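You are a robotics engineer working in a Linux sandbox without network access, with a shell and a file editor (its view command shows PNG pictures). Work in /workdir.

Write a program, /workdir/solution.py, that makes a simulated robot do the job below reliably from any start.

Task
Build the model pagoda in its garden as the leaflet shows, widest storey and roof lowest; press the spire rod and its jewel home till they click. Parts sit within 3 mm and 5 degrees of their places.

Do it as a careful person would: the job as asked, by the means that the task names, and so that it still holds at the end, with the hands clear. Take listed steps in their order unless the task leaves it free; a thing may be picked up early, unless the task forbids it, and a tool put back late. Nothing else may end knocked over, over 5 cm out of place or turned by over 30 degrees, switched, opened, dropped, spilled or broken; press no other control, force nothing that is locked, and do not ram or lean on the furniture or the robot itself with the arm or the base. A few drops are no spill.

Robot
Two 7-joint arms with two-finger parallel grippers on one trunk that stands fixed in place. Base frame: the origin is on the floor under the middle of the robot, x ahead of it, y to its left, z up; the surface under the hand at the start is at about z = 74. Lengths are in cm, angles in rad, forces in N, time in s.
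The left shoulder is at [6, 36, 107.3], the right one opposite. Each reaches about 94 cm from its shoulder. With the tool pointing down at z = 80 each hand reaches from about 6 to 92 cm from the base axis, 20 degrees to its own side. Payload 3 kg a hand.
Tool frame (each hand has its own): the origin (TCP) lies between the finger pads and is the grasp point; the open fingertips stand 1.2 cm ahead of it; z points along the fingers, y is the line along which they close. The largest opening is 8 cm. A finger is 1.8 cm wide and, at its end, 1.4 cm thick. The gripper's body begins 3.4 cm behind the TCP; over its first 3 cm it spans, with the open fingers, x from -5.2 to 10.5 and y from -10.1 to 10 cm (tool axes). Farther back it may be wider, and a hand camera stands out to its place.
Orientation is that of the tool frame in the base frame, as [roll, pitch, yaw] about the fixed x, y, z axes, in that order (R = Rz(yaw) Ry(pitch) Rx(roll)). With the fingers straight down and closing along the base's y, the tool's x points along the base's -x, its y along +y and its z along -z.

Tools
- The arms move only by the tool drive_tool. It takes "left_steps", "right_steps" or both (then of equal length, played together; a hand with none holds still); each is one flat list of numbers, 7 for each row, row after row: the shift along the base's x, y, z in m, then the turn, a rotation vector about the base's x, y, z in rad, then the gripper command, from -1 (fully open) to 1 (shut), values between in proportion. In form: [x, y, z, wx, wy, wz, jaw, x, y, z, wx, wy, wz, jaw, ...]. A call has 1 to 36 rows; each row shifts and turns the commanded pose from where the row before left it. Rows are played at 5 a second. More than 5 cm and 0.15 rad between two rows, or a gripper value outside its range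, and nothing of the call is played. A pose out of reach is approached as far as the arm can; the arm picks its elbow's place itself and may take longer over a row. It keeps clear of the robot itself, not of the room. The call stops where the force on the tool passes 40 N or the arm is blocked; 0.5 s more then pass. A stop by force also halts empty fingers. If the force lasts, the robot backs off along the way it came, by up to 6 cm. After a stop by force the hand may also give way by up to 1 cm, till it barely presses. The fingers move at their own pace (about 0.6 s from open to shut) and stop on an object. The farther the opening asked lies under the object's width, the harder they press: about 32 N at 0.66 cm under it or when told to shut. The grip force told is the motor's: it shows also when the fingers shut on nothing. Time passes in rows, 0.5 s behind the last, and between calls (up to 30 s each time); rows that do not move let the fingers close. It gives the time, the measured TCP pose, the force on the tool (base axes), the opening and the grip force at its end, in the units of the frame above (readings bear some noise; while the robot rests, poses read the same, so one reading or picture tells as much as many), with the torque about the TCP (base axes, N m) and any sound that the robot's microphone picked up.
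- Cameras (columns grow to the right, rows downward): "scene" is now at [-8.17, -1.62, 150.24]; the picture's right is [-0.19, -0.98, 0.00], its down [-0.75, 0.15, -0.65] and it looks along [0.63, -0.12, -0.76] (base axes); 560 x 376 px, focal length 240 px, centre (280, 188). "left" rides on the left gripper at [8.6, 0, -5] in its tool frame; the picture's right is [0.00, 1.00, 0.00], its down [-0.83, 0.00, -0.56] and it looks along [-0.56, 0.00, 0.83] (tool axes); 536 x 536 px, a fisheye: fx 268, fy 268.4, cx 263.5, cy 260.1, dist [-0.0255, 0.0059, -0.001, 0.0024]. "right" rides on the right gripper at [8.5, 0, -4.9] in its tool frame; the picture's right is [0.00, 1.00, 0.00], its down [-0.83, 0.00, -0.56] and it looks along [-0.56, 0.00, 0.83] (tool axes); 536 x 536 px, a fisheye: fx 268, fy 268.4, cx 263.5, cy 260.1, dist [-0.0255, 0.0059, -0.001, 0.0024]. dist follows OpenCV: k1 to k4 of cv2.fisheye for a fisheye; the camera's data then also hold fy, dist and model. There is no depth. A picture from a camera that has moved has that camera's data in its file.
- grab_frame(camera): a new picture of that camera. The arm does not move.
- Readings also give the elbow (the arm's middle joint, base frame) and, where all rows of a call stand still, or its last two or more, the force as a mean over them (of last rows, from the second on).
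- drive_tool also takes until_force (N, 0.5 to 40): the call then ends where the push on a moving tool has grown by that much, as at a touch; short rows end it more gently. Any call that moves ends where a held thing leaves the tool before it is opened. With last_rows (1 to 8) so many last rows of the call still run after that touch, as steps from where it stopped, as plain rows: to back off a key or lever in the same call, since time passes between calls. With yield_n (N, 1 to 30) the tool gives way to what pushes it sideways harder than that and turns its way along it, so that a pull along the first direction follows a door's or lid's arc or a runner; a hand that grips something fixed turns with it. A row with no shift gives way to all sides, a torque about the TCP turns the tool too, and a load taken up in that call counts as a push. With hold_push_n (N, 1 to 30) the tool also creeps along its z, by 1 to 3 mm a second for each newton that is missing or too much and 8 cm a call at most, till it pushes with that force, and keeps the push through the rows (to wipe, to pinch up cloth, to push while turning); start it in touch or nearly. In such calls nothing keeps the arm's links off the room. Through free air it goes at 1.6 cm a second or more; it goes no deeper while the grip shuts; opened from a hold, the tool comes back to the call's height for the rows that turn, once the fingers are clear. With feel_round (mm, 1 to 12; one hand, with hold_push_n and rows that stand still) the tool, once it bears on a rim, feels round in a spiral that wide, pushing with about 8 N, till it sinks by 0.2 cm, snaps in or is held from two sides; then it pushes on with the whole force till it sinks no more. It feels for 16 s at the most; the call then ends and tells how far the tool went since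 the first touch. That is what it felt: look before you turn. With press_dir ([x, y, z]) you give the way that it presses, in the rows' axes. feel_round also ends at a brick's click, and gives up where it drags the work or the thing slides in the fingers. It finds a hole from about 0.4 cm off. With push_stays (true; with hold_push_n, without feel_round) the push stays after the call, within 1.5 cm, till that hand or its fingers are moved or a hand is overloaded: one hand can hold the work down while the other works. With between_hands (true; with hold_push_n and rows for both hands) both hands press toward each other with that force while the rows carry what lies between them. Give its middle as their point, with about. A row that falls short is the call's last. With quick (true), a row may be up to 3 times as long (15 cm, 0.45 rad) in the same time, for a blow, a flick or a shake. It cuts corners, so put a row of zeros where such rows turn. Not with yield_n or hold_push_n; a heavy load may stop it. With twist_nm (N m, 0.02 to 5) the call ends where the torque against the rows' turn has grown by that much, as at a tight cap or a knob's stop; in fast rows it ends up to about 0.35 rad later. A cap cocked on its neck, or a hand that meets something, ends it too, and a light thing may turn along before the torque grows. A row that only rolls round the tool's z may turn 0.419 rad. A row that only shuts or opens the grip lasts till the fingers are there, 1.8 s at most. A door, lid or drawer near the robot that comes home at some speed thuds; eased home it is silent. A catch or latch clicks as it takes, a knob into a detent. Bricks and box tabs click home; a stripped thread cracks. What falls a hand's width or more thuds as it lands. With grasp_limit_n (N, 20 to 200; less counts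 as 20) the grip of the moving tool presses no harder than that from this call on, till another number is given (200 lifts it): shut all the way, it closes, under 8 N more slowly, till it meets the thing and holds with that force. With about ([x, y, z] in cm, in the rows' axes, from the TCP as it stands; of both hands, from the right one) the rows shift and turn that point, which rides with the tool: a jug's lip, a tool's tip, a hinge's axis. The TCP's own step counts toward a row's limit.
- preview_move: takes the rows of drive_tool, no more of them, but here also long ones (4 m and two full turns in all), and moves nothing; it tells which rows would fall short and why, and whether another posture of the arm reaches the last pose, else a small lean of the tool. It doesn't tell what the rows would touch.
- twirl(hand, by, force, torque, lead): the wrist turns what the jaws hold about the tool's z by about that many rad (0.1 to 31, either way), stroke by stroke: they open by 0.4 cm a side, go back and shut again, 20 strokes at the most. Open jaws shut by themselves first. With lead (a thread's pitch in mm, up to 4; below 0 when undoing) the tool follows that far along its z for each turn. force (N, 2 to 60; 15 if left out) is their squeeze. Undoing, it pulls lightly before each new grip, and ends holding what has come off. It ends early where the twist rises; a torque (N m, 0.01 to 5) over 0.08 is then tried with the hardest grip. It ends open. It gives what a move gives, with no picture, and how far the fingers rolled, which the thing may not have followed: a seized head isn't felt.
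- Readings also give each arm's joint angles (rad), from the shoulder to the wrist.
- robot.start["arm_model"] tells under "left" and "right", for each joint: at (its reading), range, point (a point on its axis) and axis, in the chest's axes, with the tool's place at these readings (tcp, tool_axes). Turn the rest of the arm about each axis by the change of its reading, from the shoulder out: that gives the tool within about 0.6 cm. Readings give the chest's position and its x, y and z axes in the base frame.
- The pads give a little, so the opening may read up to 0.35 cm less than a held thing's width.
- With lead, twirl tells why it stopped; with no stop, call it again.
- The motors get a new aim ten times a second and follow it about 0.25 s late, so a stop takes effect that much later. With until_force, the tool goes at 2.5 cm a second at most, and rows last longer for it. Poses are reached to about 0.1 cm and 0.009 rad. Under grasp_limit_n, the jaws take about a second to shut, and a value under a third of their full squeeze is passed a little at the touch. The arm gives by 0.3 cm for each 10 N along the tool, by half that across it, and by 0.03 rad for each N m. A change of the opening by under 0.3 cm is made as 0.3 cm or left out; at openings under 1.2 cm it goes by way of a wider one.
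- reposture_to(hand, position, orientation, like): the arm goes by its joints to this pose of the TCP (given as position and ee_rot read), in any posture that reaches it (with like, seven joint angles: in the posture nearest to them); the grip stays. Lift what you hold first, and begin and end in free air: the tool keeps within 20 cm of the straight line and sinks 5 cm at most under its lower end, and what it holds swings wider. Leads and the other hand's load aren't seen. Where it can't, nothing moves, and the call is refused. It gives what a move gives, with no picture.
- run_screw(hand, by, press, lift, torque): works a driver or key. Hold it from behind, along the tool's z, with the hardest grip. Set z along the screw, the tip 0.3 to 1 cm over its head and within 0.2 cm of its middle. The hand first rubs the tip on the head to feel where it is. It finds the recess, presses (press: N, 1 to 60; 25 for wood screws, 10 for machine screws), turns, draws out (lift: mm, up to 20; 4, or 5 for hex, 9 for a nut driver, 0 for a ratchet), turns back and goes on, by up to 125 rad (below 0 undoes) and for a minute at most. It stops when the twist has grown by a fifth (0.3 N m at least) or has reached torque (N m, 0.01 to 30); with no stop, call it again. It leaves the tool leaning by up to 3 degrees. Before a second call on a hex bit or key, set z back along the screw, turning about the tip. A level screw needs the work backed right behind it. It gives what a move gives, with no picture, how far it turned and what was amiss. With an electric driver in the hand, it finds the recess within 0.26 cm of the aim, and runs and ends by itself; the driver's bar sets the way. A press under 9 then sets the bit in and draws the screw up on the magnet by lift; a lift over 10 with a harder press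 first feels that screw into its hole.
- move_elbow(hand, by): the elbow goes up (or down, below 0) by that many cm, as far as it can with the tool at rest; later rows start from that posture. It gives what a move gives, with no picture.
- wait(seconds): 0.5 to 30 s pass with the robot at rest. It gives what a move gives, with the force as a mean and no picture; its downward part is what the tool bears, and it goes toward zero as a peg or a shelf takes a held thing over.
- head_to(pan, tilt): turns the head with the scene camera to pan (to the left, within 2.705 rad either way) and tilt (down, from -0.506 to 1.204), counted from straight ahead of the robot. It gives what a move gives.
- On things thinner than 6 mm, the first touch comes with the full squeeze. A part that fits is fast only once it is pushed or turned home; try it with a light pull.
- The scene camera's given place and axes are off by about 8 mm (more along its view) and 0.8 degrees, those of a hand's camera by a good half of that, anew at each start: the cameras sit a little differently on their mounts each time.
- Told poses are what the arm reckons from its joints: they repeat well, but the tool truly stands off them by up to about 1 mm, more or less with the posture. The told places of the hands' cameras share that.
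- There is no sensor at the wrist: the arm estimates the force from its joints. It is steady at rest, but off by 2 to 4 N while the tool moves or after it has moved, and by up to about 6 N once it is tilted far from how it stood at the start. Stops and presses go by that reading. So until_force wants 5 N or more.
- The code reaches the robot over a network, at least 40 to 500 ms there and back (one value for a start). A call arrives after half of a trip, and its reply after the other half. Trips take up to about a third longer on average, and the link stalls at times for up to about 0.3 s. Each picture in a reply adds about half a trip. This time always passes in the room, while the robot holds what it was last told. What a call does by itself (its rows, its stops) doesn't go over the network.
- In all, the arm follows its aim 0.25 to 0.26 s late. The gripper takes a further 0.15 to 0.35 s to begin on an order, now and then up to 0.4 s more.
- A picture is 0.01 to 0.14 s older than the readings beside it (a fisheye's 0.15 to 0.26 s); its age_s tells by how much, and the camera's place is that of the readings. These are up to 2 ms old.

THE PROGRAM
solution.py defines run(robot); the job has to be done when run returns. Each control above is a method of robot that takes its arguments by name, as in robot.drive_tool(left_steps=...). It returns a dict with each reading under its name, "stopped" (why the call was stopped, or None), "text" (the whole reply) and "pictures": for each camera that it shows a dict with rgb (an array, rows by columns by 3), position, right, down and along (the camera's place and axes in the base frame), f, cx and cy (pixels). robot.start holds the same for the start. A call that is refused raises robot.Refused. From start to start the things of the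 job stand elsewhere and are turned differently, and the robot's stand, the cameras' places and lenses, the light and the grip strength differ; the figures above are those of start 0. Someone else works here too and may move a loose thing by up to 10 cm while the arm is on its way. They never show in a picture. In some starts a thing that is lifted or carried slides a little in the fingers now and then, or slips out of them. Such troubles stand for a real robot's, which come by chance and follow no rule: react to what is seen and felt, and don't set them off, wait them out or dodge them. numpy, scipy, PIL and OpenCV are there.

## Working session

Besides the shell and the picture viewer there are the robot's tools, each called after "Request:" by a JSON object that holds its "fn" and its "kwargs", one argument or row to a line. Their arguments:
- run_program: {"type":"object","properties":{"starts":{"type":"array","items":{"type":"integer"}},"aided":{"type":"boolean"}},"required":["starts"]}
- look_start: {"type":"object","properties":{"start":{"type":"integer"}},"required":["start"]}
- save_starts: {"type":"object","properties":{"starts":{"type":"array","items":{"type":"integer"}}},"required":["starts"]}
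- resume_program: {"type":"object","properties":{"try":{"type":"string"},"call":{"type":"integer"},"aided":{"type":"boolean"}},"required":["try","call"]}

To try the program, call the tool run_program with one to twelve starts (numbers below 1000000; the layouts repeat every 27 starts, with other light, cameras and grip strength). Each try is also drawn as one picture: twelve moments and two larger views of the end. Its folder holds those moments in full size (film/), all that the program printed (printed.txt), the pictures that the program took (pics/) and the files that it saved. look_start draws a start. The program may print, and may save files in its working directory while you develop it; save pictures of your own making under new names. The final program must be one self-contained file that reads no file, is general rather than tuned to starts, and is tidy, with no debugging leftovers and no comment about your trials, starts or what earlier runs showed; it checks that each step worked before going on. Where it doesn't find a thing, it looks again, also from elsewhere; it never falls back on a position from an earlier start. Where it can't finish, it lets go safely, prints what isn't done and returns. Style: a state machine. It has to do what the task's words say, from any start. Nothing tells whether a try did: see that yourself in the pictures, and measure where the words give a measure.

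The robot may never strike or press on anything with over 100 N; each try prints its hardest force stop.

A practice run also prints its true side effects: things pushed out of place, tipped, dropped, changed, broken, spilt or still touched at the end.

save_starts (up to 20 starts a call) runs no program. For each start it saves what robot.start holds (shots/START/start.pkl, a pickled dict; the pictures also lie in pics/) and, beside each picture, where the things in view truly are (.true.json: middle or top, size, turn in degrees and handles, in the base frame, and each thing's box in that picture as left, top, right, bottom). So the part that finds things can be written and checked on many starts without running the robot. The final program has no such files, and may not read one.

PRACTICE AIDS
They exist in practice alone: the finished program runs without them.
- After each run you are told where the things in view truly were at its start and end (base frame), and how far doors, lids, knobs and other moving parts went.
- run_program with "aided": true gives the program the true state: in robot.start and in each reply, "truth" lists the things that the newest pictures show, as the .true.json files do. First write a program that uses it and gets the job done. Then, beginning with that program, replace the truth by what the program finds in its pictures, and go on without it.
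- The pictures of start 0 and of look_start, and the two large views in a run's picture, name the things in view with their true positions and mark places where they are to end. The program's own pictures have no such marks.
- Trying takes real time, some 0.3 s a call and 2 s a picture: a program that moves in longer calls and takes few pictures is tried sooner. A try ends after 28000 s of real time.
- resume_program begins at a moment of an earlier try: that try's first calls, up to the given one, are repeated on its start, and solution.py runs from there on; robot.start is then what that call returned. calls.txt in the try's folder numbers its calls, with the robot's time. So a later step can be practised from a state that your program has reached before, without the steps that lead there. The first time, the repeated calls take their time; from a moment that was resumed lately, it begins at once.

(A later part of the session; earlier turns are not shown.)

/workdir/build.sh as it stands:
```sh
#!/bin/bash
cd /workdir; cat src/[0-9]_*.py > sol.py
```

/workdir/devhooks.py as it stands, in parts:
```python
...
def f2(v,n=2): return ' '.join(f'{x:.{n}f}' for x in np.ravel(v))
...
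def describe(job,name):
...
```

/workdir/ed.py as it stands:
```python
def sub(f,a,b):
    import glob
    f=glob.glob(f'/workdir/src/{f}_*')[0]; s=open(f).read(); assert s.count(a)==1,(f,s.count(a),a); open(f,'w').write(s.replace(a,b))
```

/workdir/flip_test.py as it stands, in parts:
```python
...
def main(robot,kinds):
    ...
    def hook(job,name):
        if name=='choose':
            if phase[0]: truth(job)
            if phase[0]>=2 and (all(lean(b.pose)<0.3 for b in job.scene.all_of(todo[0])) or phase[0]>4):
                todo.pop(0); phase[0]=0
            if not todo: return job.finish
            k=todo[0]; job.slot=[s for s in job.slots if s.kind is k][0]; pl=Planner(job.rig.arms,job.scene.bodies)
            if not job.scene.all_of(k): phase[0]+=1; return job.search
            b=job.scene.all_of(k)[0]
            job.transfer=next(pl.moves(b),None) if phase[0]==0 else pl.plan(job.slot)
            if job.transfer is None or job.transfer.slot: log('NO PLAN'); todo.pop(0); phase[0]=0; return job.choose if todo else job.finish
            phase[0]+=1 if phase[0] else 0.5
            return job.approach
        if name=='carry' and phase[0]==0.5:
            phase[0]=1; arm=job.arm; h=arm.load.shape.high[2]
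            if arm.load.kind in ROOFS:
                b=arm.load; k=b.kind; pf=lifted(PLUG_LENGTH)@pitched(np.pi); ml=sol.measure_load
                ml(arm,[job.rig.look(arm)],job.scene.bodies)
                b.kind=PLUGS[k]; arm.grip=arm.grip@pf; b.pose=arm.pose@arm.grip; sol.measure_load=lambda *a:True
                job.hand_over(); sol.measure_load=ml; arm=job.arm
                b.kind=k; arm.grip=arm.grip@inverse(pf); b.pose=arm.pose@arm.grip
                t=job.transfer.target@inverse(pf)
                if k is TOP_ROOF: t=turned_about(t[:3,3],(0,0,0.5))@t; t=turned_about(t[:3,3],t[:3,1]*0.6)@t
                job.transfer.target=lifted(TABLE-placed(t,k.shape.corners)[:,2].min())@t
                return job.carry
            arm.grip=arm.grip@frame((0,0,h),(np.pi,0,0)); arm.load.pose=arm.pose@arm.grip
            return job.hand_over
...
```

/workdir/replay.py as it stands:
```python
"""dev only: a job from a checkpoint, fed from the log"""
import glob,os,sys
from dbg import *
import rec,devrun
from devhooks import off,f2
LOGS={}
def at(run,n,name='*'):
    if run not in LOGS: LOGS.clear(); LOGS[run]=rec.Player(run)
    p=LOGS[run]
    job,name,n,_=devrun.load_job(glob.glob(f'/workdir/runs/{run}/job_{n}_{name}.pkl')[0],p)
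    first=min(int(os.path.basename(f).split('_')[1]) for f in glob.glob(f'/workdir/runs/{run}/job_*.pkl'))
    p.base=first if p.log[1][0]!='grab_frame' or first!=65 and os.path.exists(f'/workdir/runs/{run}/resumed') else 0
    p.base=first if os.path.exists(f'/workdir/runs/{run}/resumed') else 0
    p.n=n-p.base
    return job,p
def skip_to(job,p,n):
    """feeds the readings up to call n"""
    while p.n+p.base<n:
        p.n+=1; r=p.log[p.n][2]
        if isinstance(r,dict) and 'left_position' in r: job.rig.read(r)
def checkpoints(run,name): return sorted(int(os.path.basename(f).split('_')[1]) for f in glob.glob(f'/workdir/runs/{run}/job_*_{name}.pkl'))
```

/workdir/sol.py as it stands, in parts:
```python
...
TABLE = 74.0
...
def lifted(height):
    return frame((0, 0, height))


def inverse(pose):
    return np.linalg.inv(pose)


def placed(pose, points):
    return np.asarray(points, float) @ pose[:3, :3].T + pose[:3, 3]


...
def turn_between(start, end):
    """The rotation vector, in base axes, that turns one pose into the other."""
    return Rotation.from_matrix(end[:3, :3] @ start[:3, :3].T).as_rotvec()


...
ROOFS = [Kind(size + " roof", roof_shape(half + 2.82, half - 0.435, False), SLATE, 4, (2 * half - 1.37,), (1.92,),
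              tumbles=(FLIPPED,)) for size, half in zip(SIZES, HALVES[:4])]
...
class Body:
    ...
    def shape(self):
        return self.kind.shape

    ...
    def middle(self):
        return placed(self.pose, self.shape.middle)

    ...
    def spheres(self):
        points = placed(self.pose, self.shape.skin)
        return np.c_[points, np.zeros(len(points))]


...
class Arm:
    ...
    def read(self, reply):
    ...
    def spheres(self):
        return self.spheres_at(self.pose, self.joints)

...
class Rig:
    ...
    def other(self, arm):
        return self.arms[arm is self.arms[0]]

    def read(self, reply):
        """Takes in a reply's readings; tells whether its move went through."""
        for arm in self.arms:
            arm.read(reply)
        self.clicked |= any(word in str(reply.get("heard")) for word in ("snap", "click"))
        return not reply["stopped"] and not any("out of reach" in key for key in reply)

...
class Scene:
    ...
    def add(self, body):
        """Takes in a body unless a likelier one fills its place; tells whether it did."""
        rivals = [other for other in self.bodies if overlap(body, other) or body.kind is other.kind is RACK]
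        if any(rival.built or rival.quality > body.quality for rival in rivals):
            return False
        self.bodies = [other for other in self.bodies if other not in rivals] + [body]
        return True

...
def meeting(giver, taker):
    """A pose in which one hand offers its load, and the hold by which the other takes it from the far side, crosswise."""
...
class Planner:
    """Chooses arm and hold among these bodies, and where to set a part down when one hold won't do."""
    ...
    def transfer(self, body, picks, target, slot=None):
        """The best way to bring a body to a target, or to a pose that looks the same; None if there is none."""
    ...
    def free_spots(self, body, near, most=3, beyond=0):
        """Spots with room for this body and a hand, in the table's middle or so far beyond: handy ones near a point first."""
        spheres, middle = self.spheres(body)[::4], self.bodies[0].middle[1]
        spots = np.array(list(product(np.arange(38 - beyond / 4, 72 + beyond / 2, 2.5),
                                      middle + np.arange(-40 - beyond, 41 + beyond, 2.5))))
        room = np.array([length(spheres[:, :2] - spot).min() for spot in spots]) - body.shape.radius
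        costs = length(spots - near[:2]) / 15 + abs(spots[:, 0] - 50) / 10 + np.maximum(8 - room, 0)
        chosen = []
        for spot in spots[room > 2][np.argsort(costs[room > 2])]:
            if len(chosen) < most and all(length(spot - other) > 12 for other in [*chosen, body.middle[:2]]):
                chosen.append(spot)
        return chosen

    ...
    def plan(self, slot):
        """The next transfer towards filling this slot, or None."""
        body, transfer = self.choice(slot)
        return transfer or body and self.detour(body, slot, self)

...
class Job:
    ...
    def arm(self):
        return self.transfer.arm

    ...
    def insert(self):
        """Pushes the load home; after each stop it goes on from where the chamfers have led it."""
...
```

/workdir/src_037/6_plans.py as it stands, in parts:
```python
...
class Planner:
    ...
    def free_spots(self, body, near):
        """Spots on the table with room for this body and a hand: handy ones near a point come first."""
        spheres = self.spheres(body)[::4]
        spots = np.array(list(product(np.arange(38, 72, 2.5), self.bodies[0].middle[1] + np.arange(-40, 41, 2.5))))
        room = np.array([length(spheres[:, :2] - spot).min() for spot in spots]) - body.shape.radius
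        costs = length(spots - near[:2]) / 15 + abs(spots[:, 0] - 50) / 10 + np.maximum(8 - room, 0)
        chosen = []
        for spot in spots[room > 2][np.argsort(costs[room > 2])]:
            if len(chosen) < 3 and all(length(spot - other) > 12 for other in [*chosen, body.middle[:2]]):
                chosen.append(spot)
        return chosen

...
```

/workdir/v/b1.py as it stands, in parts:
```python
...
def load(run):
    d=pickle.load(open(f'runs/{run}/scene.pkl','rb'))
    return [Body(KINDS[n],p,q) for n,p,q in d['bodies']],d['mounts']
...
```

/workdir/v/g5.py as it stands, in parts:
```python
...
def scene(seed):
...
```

View /workdir/v/a.png

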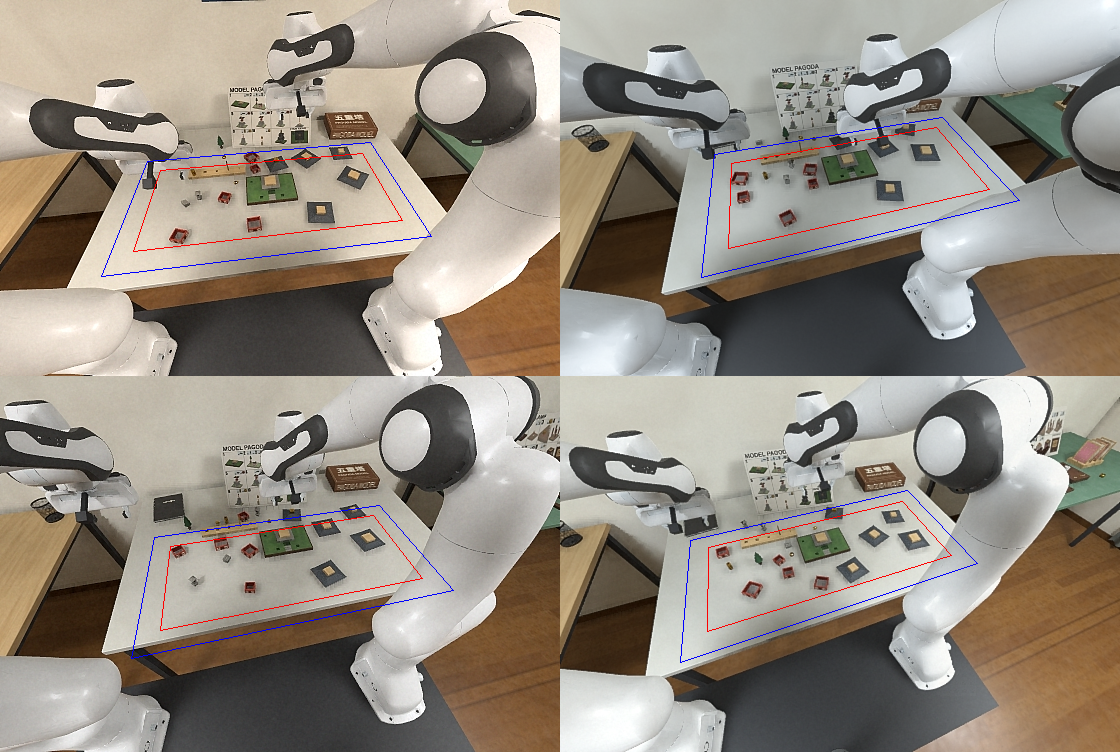

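```bash
cd /workdir && export PYTHONPATH=$PYTHONPATH:. && python3 - <<'EOF'
from ed import sub
sub(6,'''        spheres, middle = self.spheres(body)[::4], self.bodies[0].middle[1]
        spots = np.array(list(product(np.arange(38 - beyond / 4, 72 + beyond / 2, 2.5),
                                      middle + np.arange(-40 - beyond, 41 + beyond, 2.5))))
''','''        spheres = self.spheres(body)[::4]
        spots = self.bodies[0].middle[:2] + list(product(np.arange(-22 - beyond / 4, 12 + beyond / 2, 2.5),
                                                         np.arange(-40 - beyond, 41 + beyond, 2.5)))
''')
sub(6,'''"""Spots with room for this body and a hand, in the table's middle or so far beyond: handy ones near a point first."""''',
 '''"""Spots with room for this body and a hand, about the garden or so far beyond; handy ones near a point first."""''')
s=open('flip_test.py').read()
s=s.replace('''                job.transfer.target=lifted(TABLE-placed(t,k.shape.corners)[:,2].min())@t
                return job.carry''','''                job.origin=lifted(TABLE-placed(t,k.shape.corners)[:,2].min())@t
                job.transfer.hold=inverse(arm.grip)
                return job.put_aside''')
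open('flip_test.py','w').write(s)
EOF
./build.sh; python3 v/i1.py | grep -v "^\[(" | head -12
```

```text
038_start8 211 left 40.00 0.00 77.12 -0.00 -0.00 -1.00 ['50 45', '65 45', '50 -45', '50 -57', '62 -40', '37 -45', '62 -52', '37 -57', '35 45', '75 -47']
[7 7 0 0 0 0 0 0 2 0]
16
   50 45 77 True
   50 45 77 True
   65 45 77 True
   65 45 77 True
   65 45 77 True
  park route True 39.98 -8.97 98.00 40.60 3.59 98.36
038_start8 164 left 40.00 0.00 75.28 -0.00 0.00 -1.00 ['50 45', '65 45', '50 -45', '50 -57', '62 -40', '37 -45', '62 -52', '37 -57', '35 45', '75 -47']
[7 7 0 0 0 0 0 0 2 0]
16
```

Request:
{"fn": "run_program", "kwargs": {
  "starts": [9,8],
  "aided": true
}}

```text
start 9: the program ran to its end; ended at 630 s after 267 calls; force stops 0; side effects: none; picture: runs/039_start9/film.png
truly, at the start (base frame, cm): widest pagoda storey middle [64.7, 21.4, 75.1], turned 162.0 degrees; widest pagoda roof middle [59.7, -62.1, 75.4], turned 76.0 degrees; wide pagoda storey middle [62.2, -8.1, 75.1], turned 161.0 degrees; wide pagoda roof middle [68.1, -44.4, 75.4], turned 103.0 degrees; middling pagoda storey middle [40.1, 4.4, 75.1], turned 108.0 degrees; middling pagoda roof middle [42.7, -37.2, 75.4], turned 162.0 degrees; narrow pagoda storey middle [54.2, 20.1, 75.1], turned 3.0 degrees; narrow pagoda roof middle [78.5, -60.8, 75.4], turned 151.0 degrees; narrowest pagoda storey middle [54.0, -7.8, 75.1], turned 90.0 degrees; narrowest pagoda roof middle [77.1, -26.4, 76.0], turned -78.0 degrees; model lantern middle [58.0, 2.4, 76.3], turned 85.0 degrees; model lantern middle [66.6, -0.6, 76.3], turned 149.0 degrees; model tree middle [86.2, -0.7, 78.1], turned -138.0 degrees; model stair middle [86.8, 12.6, 75.0], turned 96.0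 degrees; spire dome middle [83.2, -13.9, 74.6], turned 162.0 degrees; ring stack middle [63.0, 10.9, 75.7], turned -22.0 degrees
truly, at the end (base frame, cm): widest pagoda storey middle [50.5, -55.2, 75.1], turned -90.0 degrees; widest pagoda roof middle [34.9, -14.5, 75.4], turned 0.0 degrees; wide pagoda storey middle [62.2, -8.1, 75.1], turned 161.0 degrees; wide pagoda roof middle [68.1, -44.4, 75.4], turned 103.0 degrees; middling pagoda storey middle [40.1, 4.4, 75.1], turned 108.0 degrees; middling pagoda roof middle [42.7, -37.2, 75.4], turned 162.0 degrees; narrow pagoda storey middle [54.2, 20.1, 75.1], turned 3.0 degrees; narrow pagoda roof middle [77.3, 25.5, 75.5], turned 90.0 degrees; narrowest pagoda storey middle [54.0, -7.8, 75.1], turned 90.0 degrees; narrowest pagoda roof middle [37.1, 22.9, 76.0], turned 180.0 degrees; model lantern middle [58.0, 2.4, 76.3], turned 85.0 degrees; model lantern middle [66.6, -0.6, 76.3], turned 149.0 degrees; model tree middle [86.2, -0.7, 78.1], turned -138.0 degrees; model stair middle [50.4, 10.1, 75.0], turned -90.0 degrees; spire dome middle [83.2, -13.9, 74.6], turned 162.0 degrees; ring stack middle [63.0, 10.9, 75.7], turned -22.0 degrees
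Not done: tree, stair, lantern, lantern, widest storey, widest roof, wide storey, wide roof, middling storey, middling roof, narrow storey, narrow roof, narrowest storey, narrowest roof, rod, dome, ring stack, jewel
built 0 tries 000000000000010000 cpu 45 real 736

start 8: the program ran to its end; ended at 600 s after 248 calls; force stops 0; side effects: none; picture: runs/039_start8/film.png
truly, at the start (base frame, cm): widest pagoda storey middle [82.2, 2.5, 75.1], turned -57.0 degrees; widest pagoda roof middle [61.6, -43.6, 75.4], turned -41.0 degrees; wide pagoda storey middle [41.9, 3.4, 75.1], turned -177.0 degrees; wide pagoda roof middle [77.7, -24.7, 75.4], turned -144.0 degrees; middling pagoda storey middle [40.5, 31.5, 75.1], turned 161.0 degrees; middling pagoda roof middle [44.2, -23.5, 75.4], turned -99.0 degrees; narrow pagoda storey middle [57.1, 15.2, 75.1], turned -113.0 degrees; narrow pagoda roof middle [79.4, -43.3, 75.4], turned 177.0 degrees; narrowest pagoda storey middle [73.3, 1.2, 75.1], turned -65.0 degrees; narrowest pagoda roof middle [75.7, -9.3, 76.0], turned 14.0 degrees; model lantern middle [58.7, 26.1, 76.3], turned 6.0 degrees; model lantern middle [78.8, 38.4, 76.3], turned 132.0 degrees; model tree middle [93.2, 18.2, 78.1], turned 132.0 degrees; model stair middle [56.5, 31.6, 75.0], turned 42.0 degrees; spire dome middle [85.1, 16.6, 74.6], turned -121.0 degrees; ring stack middle [72.8, 29.8, 77.2], turned -153.0 degrees
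truly, at the end (base frame, cm): widest pagoda storey middle [82.2, 2.5, 75.1], turned -57.0 degrees; widest pagoda roof middle [57.3, -56.8, 75.4], turned 0.0 degrees; wide pagoda storey middle [41.9, 3.4, 75.1], turned -177.0 degrees; wide pagoda roof middle [77.7, -24.7, 75.4], turned -144.0 degrees; middling pagoda storey middle [40.5, 31.5, 75.1], turned 161.0 degrees; middling pagoda roof middle [44.2, -23.5, 75.4], turned -99.0 degrees; narrow pagoda storey middle [57.1, 15.2, 75.1], turned -113.0 degrees; narrow pagoda roof middle [62.4, -37.1, 75.4], turned 180.0 degrees; narrowest pagoda storey middle [73.3, 1.2, 75.1], turned -65.0 degrees; narrowest pagoda roof middle [77.5, -54.5, 76.0], turned 0.0 degrees; model lantern middle [58.7, 26.1, 76.3], turned 6.0 degrees; model lantern middle [78.8, 38.4, 76.3], turned 132.0 degrees; model tree middle [93.2, 18.2, 78.1], turned 132.0 degrees; model stair middle [56.5, 31.6, 75.0], turned 42.0 degrees; ring stack middle [72.8, 29.8, 77.2], turned -153.0 degrees
Not done: tree, stair, lantern, lantern, widest storey, widest roof, wide storey, wide roof, middling storey, middling roof, narrow storey, narrow roof, narrowest storey, narrowest roof, rod, dome, ring stack, jewel
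built 0 tries 000000000000000000 cpu 50 real 725
```

```bash
cd /workdir; for s in 9 8; do echo S$s; grep  "TRUTH\|===\|NO PLAN\|search\|failed\|take_back" runs/039_start$s/trace.txt | cut -c1-150; done
```

```text
S9
   [18] travel failed left calls 0 64 -23 87 
   [18] travel failed left calls 0 59 -23 87 
   [53] travel failed left calls 0 73 -13 94 
[59] t98 cpu32 approach === VIA widest roof r c0.0 w4.4 t0/0 y75/-0 at 59.6 -62.0 75.4
   TRUTH [([35.3, -14.2, 75.5], 180)] believed [([35.2, -14.2, 75.4], 179)]
[92] t203 cpu33 approach === VIA widest roof r c0.6 w4.9 t1/1 y134/134 at 35.2 -14.2 75.4
   TRUTH [([34.9, -14.5, 75.4], 0)] believed [([34.9, -14.5, 75.4], 0)]
[125] t290 cpu35 approach === VIA narrow roof r c0.0 w2.9 t0/0 y60/-0 at 78.4 -60.6 75.4
   TRUTH [([77.3, 25.5, 75.5], 180)] believed [([77.2, 25.5, 75.4], 180)]
[157] t363 cpu37 approach === VIA widest storey r c1.7 w5.8 t23/22 y162/-90 at 64.6 21.5 75.1
   TRUTH [([77.3, 25.5, 75.5], 180)] believed [([77.1, 25.6, 75.4], 180)]
[176] t410 cpu38 approach === VIA stair l c1.5 w3.0 t22/22 y-175/-0 at 86.8 12.6 75.0
   TRUTH [([77.3, 25.5, 75.5], 180)] believed [([77.0, 25.7, 75.3], 179)]
NO PLAN
[195] t454 cpu40 approach === VIA narrowest roof r c0.0 w2.2 t0/0 y-78/-0 at 76.9 -26.3 76.0
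   TRUTH [([36.4, 24.3, 76.0], 180)] believed [([36.4, 24.3, 76.0], 180)]
[228] t532 cpu43 approach === VIA narrowest roof r c0.0 w2.9 t0/0 y-152/-62 at 36.4 24.3 76.0
   TRUTH [([41.9, 26.5, 76.0], 180)] believed [([41.8, 26.5, 76.0], 180)]
[236] t552 cpu44 approach === VIA narrowest roof r c0.0 w2.9 t0/0 y28/28 at 41.8 26.5 76.0
   TRUTH [([37.1, 22.9, 76.0], 0)] believed [([37.2, 22.8, 76.0], 0)]
S8
[68] t124 cpu40 approach === VIA widest roof r c0.1 w4.4 t0/0 y49/135 at 61.5 -43.6 75.4
   TRUTH [([64.7, 45.8, 75.5], 180)] believed [([64.8, 45.7, 75.4], 180)]
[101] t235 cpu41 approach === VIA widest roof l c0.2 w4.9 t0/0 y-135/-45 at 64.8 45.7 75.4
   TRUTH [([57.3, -56.8, 75.4], 0)] believed [([57.2, -56.9, 75.4], 0)]
[130] t308 cpu43 approach === VIA narrow roof r c0.0 w2.9 t0/0 y87/90 at 79.3 -43.3 75.4
   TRUTH [([64.7, 45.4, 75.5], 180)] believed [([64.8, 45.4, 75.4], 180)]
[160] t385 cpu45 approach === VIA narrow roof l c0.2 w3.4 t0/0 y0/-90 at 64.8 45.4 75.4
   TRUTH [([62.4, -37.1, 75.4], 0)] believed [([62.3, -37.1, 75.5], 0)]
[188] t452 cpu46 approach === VIA narrowest roof r c1.0 w2.2 t7/7 y15/-0 at 75.6 -9.2 76.0
   TRUTH [([49.9, 45.5, 76.3], 140)] believed [([50.0, 45.6, 76.3], 145)]
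[217] t523 cpu48 approach === VIA narrowest roof l c1.5 w2.9 t27/27 y30/30 at 50.0 45.6 76.3
   TRUTH [([77.5, -54.5, 76.0], 0)] believed [([77.4, -54.6, 76.0], 0)]
```

```bash
cd /workdir && export PYTHONPATH=$PYTHONPATH:. && awk '/^\[228\]/{f=1} /^\[236\]/{f=0} f' runs/039_start9/trace.txt | cut -c1-200; cat > v/i3.py <<'EOF'
from replay import *
run='039_start9'
for n in checkpoints(run,'hand_over'):
    job,p=at(run,n,'hand_over'); g=job.arm; t=job.rig.other(g)
    offer,hold=meeting(g,t); print(n,g.side,g.load.kind.name,hold is not None, f2(g.grip[:3,3]), f2(turn_between(np.eye(4),g.grip)/DEGREE,0))
EOF
python3 v/i3.py
```

```text
[228] t532 cpu43 approach === VIA narrowest roof r c0.0 w2.9 t0/0 y-152/-62 at 36.4 24.3 76.0
[235] t552 cpu44 choose 
   TRUTH [([41.9, 26.5, 76.0], 180)] believed [([41.8, 26.5, 76.0], 180)]
103 right widest roof True 0.00 0.00 0.57 0 0 90
243 right narrowest roof True -0.00 -0.00 0.57 0 0 -0
```

```bash
cd /workdir && export PYTHONPATH=$PYTHONPATH:. && python3 - <<'EOF'
from ed import sub
sub(6,'''        if body.kind in ROOFS and body.upturned:
''','''        targets += [body.pose] * body.upturned
        if body.kind in ROOFS and body.upturned:
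''')
EOF
./build.sh; grep -n "def upturned" -B1 -A4 sol.py; cat > v/i4.py <<'EOF'
from replay import *
sys.path.insert(0,'v'); from b2 import describe
run='039_start9'
for n in checkpoints(run,'choose')[3:6]:
    job,p=at(run,n,'choose'); k=ROOFS[3]; slot=[s for s in job.slots if s.kind is k][0]
    tr=Planner(job.rig.arms,job.scene.bodies).plan(slot); print(n,tr and describe(tr))
EOF
python3 v/i4.py
```

```text
479-    @property
480:    def upturned(self):
481-        return FLIPPED in self.kind.tumbles and lean(self.pose) > 2.2
482-
483-    def spheres(self):
484-        points = placed(self.pose, self.shape.skin)Traceback (most recent call last):
  File "/workdir/v/i4.py", line 6, in <module>
    tr=Planner(job.rig.arms,job.scene.bodies).plan(slot); print(n,tr and describe(tr))
  File "/workdir/sol.py", line 1785, in plan
    return transfer or body and self.detour(body, slot, self)
                                ~~~~~~~~~~~^^^^^^^^^^^^^^^^^^
  File "/workdir/sol.py", line 1780, in detour
    return self.pinch_out(body) or self.making_room(body)
           ~~~~~~~~~~~~~~^^^^^^
  File "/workdir/sol.py", line 1716, in pinch_out
    targets += [body.pose] * body.upturned
               ~~~~~~~~~~~~^~~~~~~~~~~~~~~
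TypeError: can't multiply sequence by non-int of type 'numpy.bool'
```

```bash
cd /workdir && export PYTHONPATH=$PYTHONPATH:. && python3 - <<'EOF'
from ed import sub
sub(6,"[body.pose] * body.upturned","[body.pose] * bool(body.upturned)")
EOF
./build.sh; python3 v/i4.py; grep -n "\] \* \|) \* (\w* is\|range(.* \* \|islice(.*\* " sol.py | grep -v "np\.\(array\|r_\|c_\)" | cut -c1-170
```

```text
156 VIA narrow roof l c0.0 w3.4 t0/0 [77. 25.]>[77. 25.]
175 VIA narrow roof l c0.0 w3.4 t0/0 [77. 26.]>[77. 26.]
194 VIA narrow roof l c0.0 w3.4 t1/1 [77. 26.]>[77. 26.]
141:    angles = np.arange(count) * 2 * np.pi / count
171:        for corners in [upper] + [lower] * foot:
223:            shown[matt] = np.isinf(self.cast(eye, points[matt] * (1.08, 1.08, 1) - eye)[0])
243:            direction = np.eye(3)[axis] * side
245:            points.append(origins[depth < 99] + depth[depth < 99, None] * direction)
623:        return points[shown], pixels[shown], unit(along[shown])[:, ::-1] * (-1, 1)
634:        return pixels[hit], self.eye + rays[hit] * depth[hit, None], colours[hit]
647:        line = pixels[:, None] + steps[:, None] * normals[:, None]
648:        beside = normals[:, None, ::-1] * (-1, 1)
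657:        return offset, here[best] * (merit[best] > 0)
685:    sigma = [freedom.sigma for freedom in freedoms] + [(0.1,) * 3 + (0.0015,) * 3] * len(views)
790:    steps = np.arange(-round(reach / step), round(reach / step) + 1) * step
917:            settle = -joints * [0, 0, 0.4, 0, 0.1, 0, 0] * (step < 14)
999:                 for first in range(0, len(rows), 36 * 7))
1017:        for nudge in range(3 * self.creep(arm, goal, 0.4)):
1023:        self.drive(arm, [arm.aim] * 3, **limit)
1248:    return CLUES[colour] + [TOP_ROOF] * (colour == WOOD and TOP_ROOF in handled)
1278:    spins = np.arange(0, 2 * np.pi / kind.fold, step) if kind.fold and kind is not TREE else [0]
1443:            self.bodies += [body] * bool(body.quality > CONVINCING)
1696:        tips = [UPRIGHT] * (kind is not ROD) + [tip for tip in kind.tips if tip is kind.tip_of(body.pose)]
1716:        targets += [body.pose] * bool(body.upturned)
1731:        yaws = np.arctan2(axis[1], axis[0]) - np.arctan2(tip[1], tip[0]) + np.arange(8) * QUARTER / 2
1744:        for first in islice(self.moves(body), 16 * (body.kind is not ROD)):
1844:    poses = [turned_about(tool[:3, 3], tool[:3, 1] * turn * DEGREE) @ match.pose for turn in range(-36, 37, 4)]
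1859:    for spin in np.arange(-45, 45, 7.5) * DEGREE:
2000:            return yawed(TREE_PECKS[self.pecks] * DEGREE)
2022:        goal = frame(self.slot.pose[:3, 2] * (height - self.gap())) @ self.arm.pose
2074:        last_seen = self.arm.pose[:3, 3] * (1, 1, 0) + (0, 0, TABLE) if self.transfer else scene.garden.middle
2306:        aside = (slot.place - arm.load.pose)[:2, 3] * (slot.base.base is not None)
2342:        scene.bodies += [body] * bool(done or body.quality > PLAUSIBLE)
2357:                scene.bodies += [knocked] * bool(knocked.quality > CONVINCING)
```

```bash
cd /workdir && (python3 -m pyflakes sol.py 2>&1 | head); awk 'length>125{print FILENAME":"FNR": "length}' src/*.py; python3 - <<'EOF'
import re,ast
s=open('sol.py').read(); t=ast.parse(s); names=set()
for n in ast.walk(t):
    if isinstance(n,(ast.FunctionDef,ast.ClassDef)): names.add(n.name)
    if isinstance(n,ast.Name) and isinstance(n.ctx,ast.Store): names.add(n.id)
    if isinstance(n,ast.Attribute) and isinstance(n.ctx,ast.Store): names.add(n.attr)
    if isinstance(n,ast.arg): names.add(n.arg)
    if isinstance(n,ast.alias): names.add(n.asname or n.name)
print([n for n in names if len(re.findall(r'\b'+n+r'\b',s))<2])
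import builtins
loads={n.id for n in ast.walk(t) if isinstance(n,ast.Name) and isinstance(n.ctx,ast.Load)}
print('undefined',[n for n in loads if n not in names and not hasattr(builtins,n)])
EOF
cat src/2_shapes.py
```

```text
python3.13: No module named pyflakes
src/5_scene.py:71: 128
src/5_scene.py:200: 127
src/6_plans.py:71: 132
src/6_plans.py:100: 128
['__post_init__', 'nudge']
undefined []
# ---------------------------------------------------------------- shapes of the parts

PLAIN, RED, GOLD, WOOD, GREEN, SLATE, STONE, BROWN, UNSEEN = range(9)


def square(half, z, deep=None, x=0.0, y=0.0):
    """Corners of a level rectangle that spans half each way in x, and deep in y."""
    return np.array([[1, 1, 0], [-1, 1, 0], [-1, -1, 0], [1, -1, 0]]) * (half, deep or half, 0) + (x, y, z)


def circle(radius, z, count=16):
    angles = np.arange(count) * 2 * np.pi / count
    return np.c_[radius * np.cos(angles), radius * np.sin(angles), np.full(count, z)]


class Shape:
    """Coloured convex solids, with sample points along the edges that show in pictures."""

    def __init__(self, spacing=0.3):
        self.spacing = spacing
        self.matt_above = np.inf     # above this height only its contour shows
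        self.planes, self.colours, self.corners = [], [], []
        self.edges, self.flanks = [], []

    def solid(self, colour, *loops):
        self.corners.append(np.vstack(loops))
        self.planes.append(np.unique(ConvexHull(self.corners[-1]).equations.round(5), axis=0))
        self.colours.append(colour)

    def edge(self, start, end, facing=(0, 0, 0)):
        """A sharp edge; with facing, one that counts only when seen from that side."""
        start, run = np.array(start, float), np.subtract(end, start)
        count = max(1, int(length(run) / self.spacing) - 1)
        self.edges += [(start + run * (i + 1) / (count + 1), unit(run), facing) for i in range(count)]

    def loop(self, corners):
        for start, end in zip(corners, np.roll(corners, -1, 0)):
            self.edge(start, end)

    def block(self, colour, lower, upper, foot=True):
        self.solid(colour, lower, upper)
        for corners in [upper] + [lower] * foot:
            self.loop(corners)
        if upper[0, 2] - lower[0, 2] > 0.45:
            for start, end in zip(lower, upper):
                self.edge(start, end)

    def peg(self, colour, half, top, chamfer):
        self.solid(colour, square(half - chamfer, 0), square(half, chamfer), square(half, top))
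        self.loop(square(half - chamfer / 2, chamfer / 2))
        for start, end in zip(square(half, chamfer), square(half, top)):
            self.edge(start, end)

    def rim(self, radius, z):
        points = circle(radius, z, max(10, int(22 * radius)))
        self.edges += [(point, (-point[1] / radius, point[0] / radius, 0), (0, 0, 0)) for point in points]

    def turned(self, colour, *profile):
        """A convex solid of revolution through these (radius, height) pairs."""
        self.solid(colour, *[circle(*point) for point in profile])
        for (r0, z0), (r1, z1) in zip(profile, profile[1:]):
            count = max(1, round(np.hypot(r1 - r0, z1 - z0) / 0.22))
            self.flanks += [(r0 + (r1 - r0) * s, z0 + (z1 - z0) * s, (r1 - r0) / (z1 - z0))
                            for s in (np.arange(count) + 0.5) / count]

    def finish(self):
        most = max(map(len, self.planes))
        self.planes = np.array([np.resize(planes, (most, 4)) for planes in self.planes], np.float32)
        self.colours = np.array(self.colours)
        self.edges = np.array(self.edges, float).reshape(-1, 3, 3)
        self.flanks = np.array(self.flanks).reshape(-1, 3)
        self.corners = np.vstack(self.corners)
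        self.low, self.high = self.corners.min(0), self.corners.max(0)
        self.middle = (self.low + self.high) / 2
        self.radius = length(self.corners - self.middle).max()
        return self

    def cast(self, origins, directions, shrink=0.0):
        """How far each ray goes to the shape (inf if it misses), and the colour it meets."""
        normals = self.planes[..., :3].reshape(-1, 3).T
        layout = (-1, *self.planes.shape[:2])
        out = (np.float32(origins) @ normals).reshape(layout) + self.planes[..., 3] + np.float32(shrink)
        rate = (np.float32(directions) @ normals).reshape(layout) + np.float32(1e-9)
        crossing = -out / rate
        enter = np.where(rate < 0, crossing, 0).max(2)
        enter[enter >= np.where(rate > 0, crossing, np.inf).min(2)] = np.inf
        return enter.min(1), self.colours[enter.argmin(1)]

    def outline(self, eye):
        """Edge points and their tangents, with the contours of round solids as seen from eye."""
        points, tangents, facing = self.edges.transpose(1, 0, 2)
        shown = ((eye - points) * facing).sum(1) >= 0
        if (matt := points[:, 2] > self.matt_above).any():
            shown[matt] = np.isinf(self.cast(eye, points[matt] * (1.08, 1.08, 1) - eye)[0])
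        points, tangents = [points[shown]], [tangents[shown]]
        radius, z, slope = self.flanks.T
        cosine = (radius + slope * (eye[2] - z)) / np.hypot(*eye[:2])
        radius, z, slope, cosine = (values[abs(cosine) < 0.97] for values in (radius, z, slope, cosine))
        for side in (1, -1):
            angle = np.arctan2(eye[1], eye[0]) + side * np.arccos(cosine)
            points.append(np.c_[radius * np.cos(angle), radius * np.sin(angle), z])
            tangents.append(unit(np.c_[slope * np.cos(angle), slope * np.sin(angle), np.ones_like(z)]))
        return np.vstack(points), np.vstack(tangents)

    @cached_property
    def skin(self):
        """Points all over the surface, for keeping clear of it."""
        step = np.clip(self.radius / 16, 0.35, 1.2)
        points = [self.corners]
        for axis, side in product(range(3), (1, -1)):
            spans = [np.linspace(a + 0.02, b - 0.02, int((b - a) / step) + 2) for a, b in zip(self.low, self.high)]
            spans[axis] = [-30.0 * side]
            origins = np.array(list(product(*spans)))
            direction = np.eye(3)[axis] * side
            depth = self.cast(origins, np.tile(direction, (len(origins), 1)))[0]
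            points.append(origins[depth < 99] + depth[depth < 99, None] * direction)
        points = np.vstack(points)
        return points[np.unique((points / step).round(), axis=0, return_index=True)[1]]


LAWN = 1.58
STAIR_SEAT = (-2.816, 0.0, 0.6)
LANTERN_SEATS = [(-5.2, 4.5, LAWN - 0.89), (-5.2, -4.5, LAWN - 0.89)]
TREE_SEAT = (4.5, 8.4, LAWN - 0.87)
PAGODA_SEAT = (2.6, 0.0, 2.59)
STOREY_HEIGHT, PLUG_LENGTH, ROOF_DECK, CAP_TOP = 2.2, 0.71, 1.8, 4.06
ROD_LENGTH, ROD_DEPTH, DOME_HEIGHT, JEWEL_DEPTH = 6.8, 1.17, 1.21, 0.97


def garden_shape():
    shape = Shape(0.7)
    x, deck = PAGODA_SEAT[0], PAGODA_SEAT[2]
    shape.block(BROWN, square(7.91, 0.28, 10.915), square(7.91, LAWN + 0.02, 10.915))
    shape.solid(GREEN, square(7.45, 1.0, 10.445), square(7.45, LAWN + 0.025, 10.445))
    shape.loop(square(7.45, LAWN + 0.02, 10.445))
    shape.block(STONE, square(3.986, LAWN + 0.02, x=x), square(3.986, deck, x=x))
    shape.block(WOOD, square(2.467, deck, x=x), square(2.467, 3.345, x=x))
    shape.block(WOOD, square(2.467, 3.345, x=x), square(2.33, 3.587, x=x), foot=False)
    shape.solid(STONE, *[square(1.75, z, 1.5, -5.7) for z in (1.0, LAWN + 0.028)])
    shape.spacing = 0.3
    sockets = [(0.72, 0.72, seat) for seat in LANTERN_SEATS] + [(0.52, 0.52, TREE_SEAT), (1.123, 1.546, STAIR_SEAT)]
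    for half, deep, (x, y, _) in sockets:
        shape.solid(UNSEEN, *[square(half, z, deep, x, y) for z in (1.0, LAWN + 0.028)])
        shape.loop(square(half, LAWN + 0.02, deep, x, y))
    return shape.finish()


def leaflet_shape():
    shape = Shape(1.2)

    def sheet(left, right, low, high, front):
        return placed(pitched(0.6), [(-front, y, z) for y, z in [(left, low), (right, low), (right, high), (left, high)]])

    for colour, bounds, front in [(PLAIN, (20.85, -20.85, 1.0, 30.5), 0), (GREEN, (-10.55, -19.45, 2.3, 9.0), 0.01),
                                  (SLATE, (-12.75, -17.35, 4.4, 8.9), 0.02)]:
        shape.solid(colour, sheet(*bounds, front), sheet(*bounds, -0.8))
        shape.loop(sheet(*bounds, front))
        shape.spacing = 0.5
    for bounds in (10.05, 0, 1.8, 28.7), (20.15, -10.05, 10.5, 19.6):
        shape.loop(sheet(*bounds, 0))
    return shape.finish()


def rack_shape():
    shape = Shape(0.7)
    shape.block(WOOD, square(13.25, 0, 2.6), square(13.25, 1.5, 2.6))
    return shape.finish()


def storey_shape(half):
    shape = Shape()
    for k in range(4):
        shape.solid(RED, *[placed(yawed(k * QUARTER), square(0.2, z, half, half - 0.2)) for z in (0, STOREY_HEIGHT)])
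    for size, z in product((half, half - 0.39), (0, STOREY_HEIGHT)):
        shape.loop(square(size, z))
    for corner in square(half, 0):
        shape.edge(corner, corner + (0, 0, STOREY_HEIGHT))
    return shape.finish()


def roof_shape(half, plug, capped):
    shape = Shape(0.4)
    shape.peg(WOOD, plug, PLUG_LENGTH, 0.14)
    shape.solid(RED, square(plug, PLUG_LENGTH), square(half - 0.1, 0.8))
    shape.solid(SLATE, square(half - 0.03, 0.8), square(half - 0.03, 0.92), square(half - 1.2, 1.1))
    along = np.linspace(-0.92, 0.92, 18)
    lines = [(0.78, 0.05, (1, 0, 0)), (0.78, 0.05, (0, 0, -1)), (0.93, 0.2, (-1, 0, 0))]
    for k, (z, rise, facing) in product(range(4), lines):
        eave = placed(yawed(k * QUARTER), np.c_[np.full(18, half), along * half, z + rise * along ** 2])
        for start, end in zip(eave, eave[1:]):
            shape.edge(start, end, placed(yawed(k * QUARTER), facing))
    if capped:
        shape.solid(SLATE, square(half - 1.2, 1.1), square(1.1, 2.7))
        shape.spacing = 0.25
        shape.block(GOLD, square(1.106, 2.71), square(1.106, CAP_TOP))
        shape.loop(square(0.32, CAP_TOP))
    else:
        boss = plug - 0.24
        shape.solid(SLATE, square(half - 1.2, 1.1), square(boss + 0.6, ROOF_DECK))
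        shape.block(WOOD, square(boss, ROOF_DECK), square(boss, 2.65))
        shape.block(WOOD, square(boss, 2.65), square(boss - 0.1, 2.9), foot=False)
    return shape.finish()


def plug_shape(half):
    shape = Shape()
    shape.solid(UNSEEN, square(half, 0), square(half, PLUG_LENGTH))
    return shape.finish()


def lantern_shape():
    shape = Shape(0.25)
    shape.peg(STONE, 0.69, 0.89, 0.1)
    shape.block(STONE, square(1.0, 0.89), square(1.0, 1.19))
    shape.solid(STONE, square(1.0, 1.19), square(0.5, 1.45))
    shape.block(STONE, square(0.5, 1.45), square(0.5, 2.5), foot=False)
    shape.block(STONE, square(0.8, 2.5), square(0.8, 3.78))
    shape.block(STONE, square(1.15, 3.78), square(1.15, 4.0))
    shape.block(STONE, square(1.15, 4.0), square(0.17, 4.74), foot=False)
    for k in range(4):
        shape.loop(placed(yawed(k * QUARTER) @ frame((0.8, 0, 3.17), (0, QUARTER, 0)), square(0.37, 0, 0.41)))
    return shape.finish()


def stair_shape():
    shape = Shape(0.25)
    steps = [(-1.1, 1.3), (-0.37, 1.63), (0.35, 1.96)]
    for front, top in steps:
        shape.solid(STONE, *[square((1.1 - front) / 2, z, 1.49, (1.1 + front) / 2) for z in (0, top)])
    profile = [(-1.1, 0), steps[0], (-0.37, 1.3), steps[1], (0.35, 1.63), steps[2], (1.1, 1.96), (1.1, 0)]
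    for x, z in profile:
        shape.edge((x, -1.49, z), (x, 1.49, z))
    for y in (-1.49, 1.49):
        shape.loop(np.array([(x, y, z) for x, z in profile]))
    return shape.finish()


def tree_shape():
    shape = Shape(0.17)
    shape.matt_above = 4
    shape.peg(BROWN, 0.5, 0.87, 0.1)
    shape.turned(BROWN, (0.48, 1.3), (0.44, 3.05))
    for colour, foot, head in [(BROWN, (0.82, 0.87), (0.48, 1.3)), (GREEN, (1.68, 3.05), (0.96, 4.67)),
                               (GREEN, (1.38, 4.67), (0.8, 6.18)), (GREEN, (0.985, 6.18), (0.08, 8.31))]:
        shape.turned(colour, foot, head)
        shape.rim(*foot)
    return shape.finish()


def peg_shape():
    shape = Shape(0.1)
    shape.peg(BROWN, 0.5, 0.87, 0.1)
    return shape.finish()


def gold_shape(profile, rims):
    shape = Shape()
    shape.turned(GOLD, *profile)
    for rim in rims:
        shape.rim(*rim)
    return shape.finish()


@dataclass(eq=False)
class Kind:
    """A kind of thing, the ways it can rest, and where fingers may take it."""
    name: str
    shape: Shape
    colour: int
    fold: int                # how many turns about its axis look alike; 0 if it is round
    widths: tuple = ()       # width between the pads, closing along its y and, if it differs, along its x
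    floors: tuple = ()       # the height on it down to which the fingers reach, likewise
    shifts: tuple = (0,)     # how far off its axis the pads may lie
    tips: tuple = ()         # the turns about its x and y, from upright, in which it may lie
    tumbles: tuple = ()      # those in which it lies only after a fall
    count: int = 1
    most_skew: float = 0.2   # by how much the pads may miss its widest place
    most_tilt: float = 2.0   # how far the fingers may lean from its axis

    def tip_of(self, pose):
        """In which of its ways it rests at this pose."""
        return min((UPRIGHT, *self.tips, *self.tumbles), key=lambda tip: lean(pose @ inverse(frame(turn=(*tip, 0)))))

    def rest(self, tip, x, y, yaw, ground=TABLE):
        """Its pose when it rests with its middle over this spot."""
        turn = yawed(yaw) @ frame(turn=(*tip, 0))
        middle = placed(turn, self.shape.middle)
        return frame((x - middle[0], y - middle[1], ground - placed(turn, self.shape.corners)[:, 2].min())) @ turn

    @property
    def sides(self):
        """From how many sides it can be gripped."""
        return 4 if self.fold and self is not TREE else 24


UPRIGHT, LYING, FLIPPED = (0, 0), (0, QUARTER), (0, np.pi)
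SIZES = ("widest", "wide", "middling", "narrow", "narrowest")
HALVES = (2.9, 2.65, 2.4, 2.15, 1.9)
GARDEN = Kind("garden", garden_shape(), GREEN, 1)
RACK = Kind("rack", rack_shape(), WOOD, 2)
LEAFLET = Kind("leaflet", leaflet_shape(), GREEN, 1)
STOREYS = [Kind(size + " storey", storey_shape(half), RED, 4, (2 * half,), (0.55,), (0, half - 0.9),
                tumbles=(LYING, FLIPPED)) for size, half in zip(SIZES, HALVES)]
ROOFS = [Kind(size + " roof", roof_shape(half + 2.82, half - 0.435, False), SLATE, 4, (2 * half - 1.37,), (1.92,),
              tumbles=(FLIPPED,)) for size, half in zip(SIZES, HALVES[:4])]
TOP_ROOF = Kind("narrowest roof", roof_shape(4.72, 1.465, True), SLATE, 4, (2.2,), (2.85,), tumbles=(FLIPPED, (0, 2.45)))
ROOFS.append(TOP_ROOF)
PLUGS = {roof: Kind("plug", plug_shape(half - 0.435), UNSEEN, 4, (2 * half - 0.87,), (0.08,), most_tilt=0.15)
         for roof, half in zip(ROOFS, HALVES)}
TREE = Kind("tree", tree_shape(), GREEN, 4, (2.7,), (3.92,), (0, 0.3, 0.6), ((0, 1.76), (0, 1.87)))
TREE_PEG = Kind("tree's peg", peg_shape(), BROWN, 4)
LANTERN = Kind("lantern", lantern_shape(), STONE, 4, (2.3,), (3.05,), (0, 0.3, 0.6), ((0, 1.52),), count=2)
STAIR = Kind("stair", stair_shape(), STONE, 1, (3.0, 2.2), (1.12, 0.25), (0, 0.25, 0.6), (),
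             (LYING, (0, -QUARTER), (0, -2.716), (QUARTER, 0), (-QUARTER, 0)))
ROD = Kind("rod", gold_shape([(0.28, 0), (0.28, ROD_LENGTH)], [(0.24, 0), (0.24, ROD_LENGTH)]),
           GOLD, 0, (0.58,), (3.0,), (0, 1.0), (LYING,))
DOME = Kind("dome", gold_shape([(1.04, 0), (1.04, 0.5), (0.96, 0.78), (0.76, 1.04), (0.52, DOME_HEIGHT)],
                               [(1.04, 0), (0.32, 0), (0.32, DOME_HEIGHT)]),
            GOLD, 0, (2.08,), (0.13,), tumbles=(LYING, FLIPPED))
RINGS = Kind("ring stack", gold_shape([(0.84, 0), (0.84, 3.4)], [(0.84, 0), (0.84, 3.4), (0.33, 0), (0.33, 3.4)]),
             GOLD, 0, (1.7,), (1.1,), (0, 0.5, 0.8), (LYING,))
JEWEL = Kind("jewel", gold_shape([(0.62, 0), (0.78, 0.3), (0.78, 1.2), (0.44, 1.75), (0.04, 2.25)],
                                 [(0.62, 0), (0.3, 0)]), GOLD, 0, (1.56,), (0.14,), (0, 0.55, 0.8), (LYING,))
PARTS = [*ROOFS, *STOREYS, TREE, LANTERN, STAIR, ROD, DOME, RINGS, JEWEL]


def alike(kind, pose, near):
    """Of the poses in which the kind looks as it does at this one, the nearest to another."""
    yaw = yaw_of(inverse(pose) @ near)
    return pose @ yawed(yaw - wrapped(yaw, 2 * np.pi / kind.fold) if kind.fold else yaw)


@dataclass(eq=False)
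class Body:
    """One thing in the room."""
    kind: Kind
    pose: np.ndarray
    quality: float = 0.0
    held: bool = False
    built: bool = False

    @property
    def shape(self):
        return self.kind.shape

    @property
    def middle(self):
        return placed(self.pose, self.shape.middle)

    @property
    def upturned(self):
        return FLIPPED in self.kind.tumbles and lean(self.pose) > 2.2

    def spheres(self):
        points = placed(self.pose, self.shape.skin)
        return np.c_[points, np.zeros(len(points))]
```

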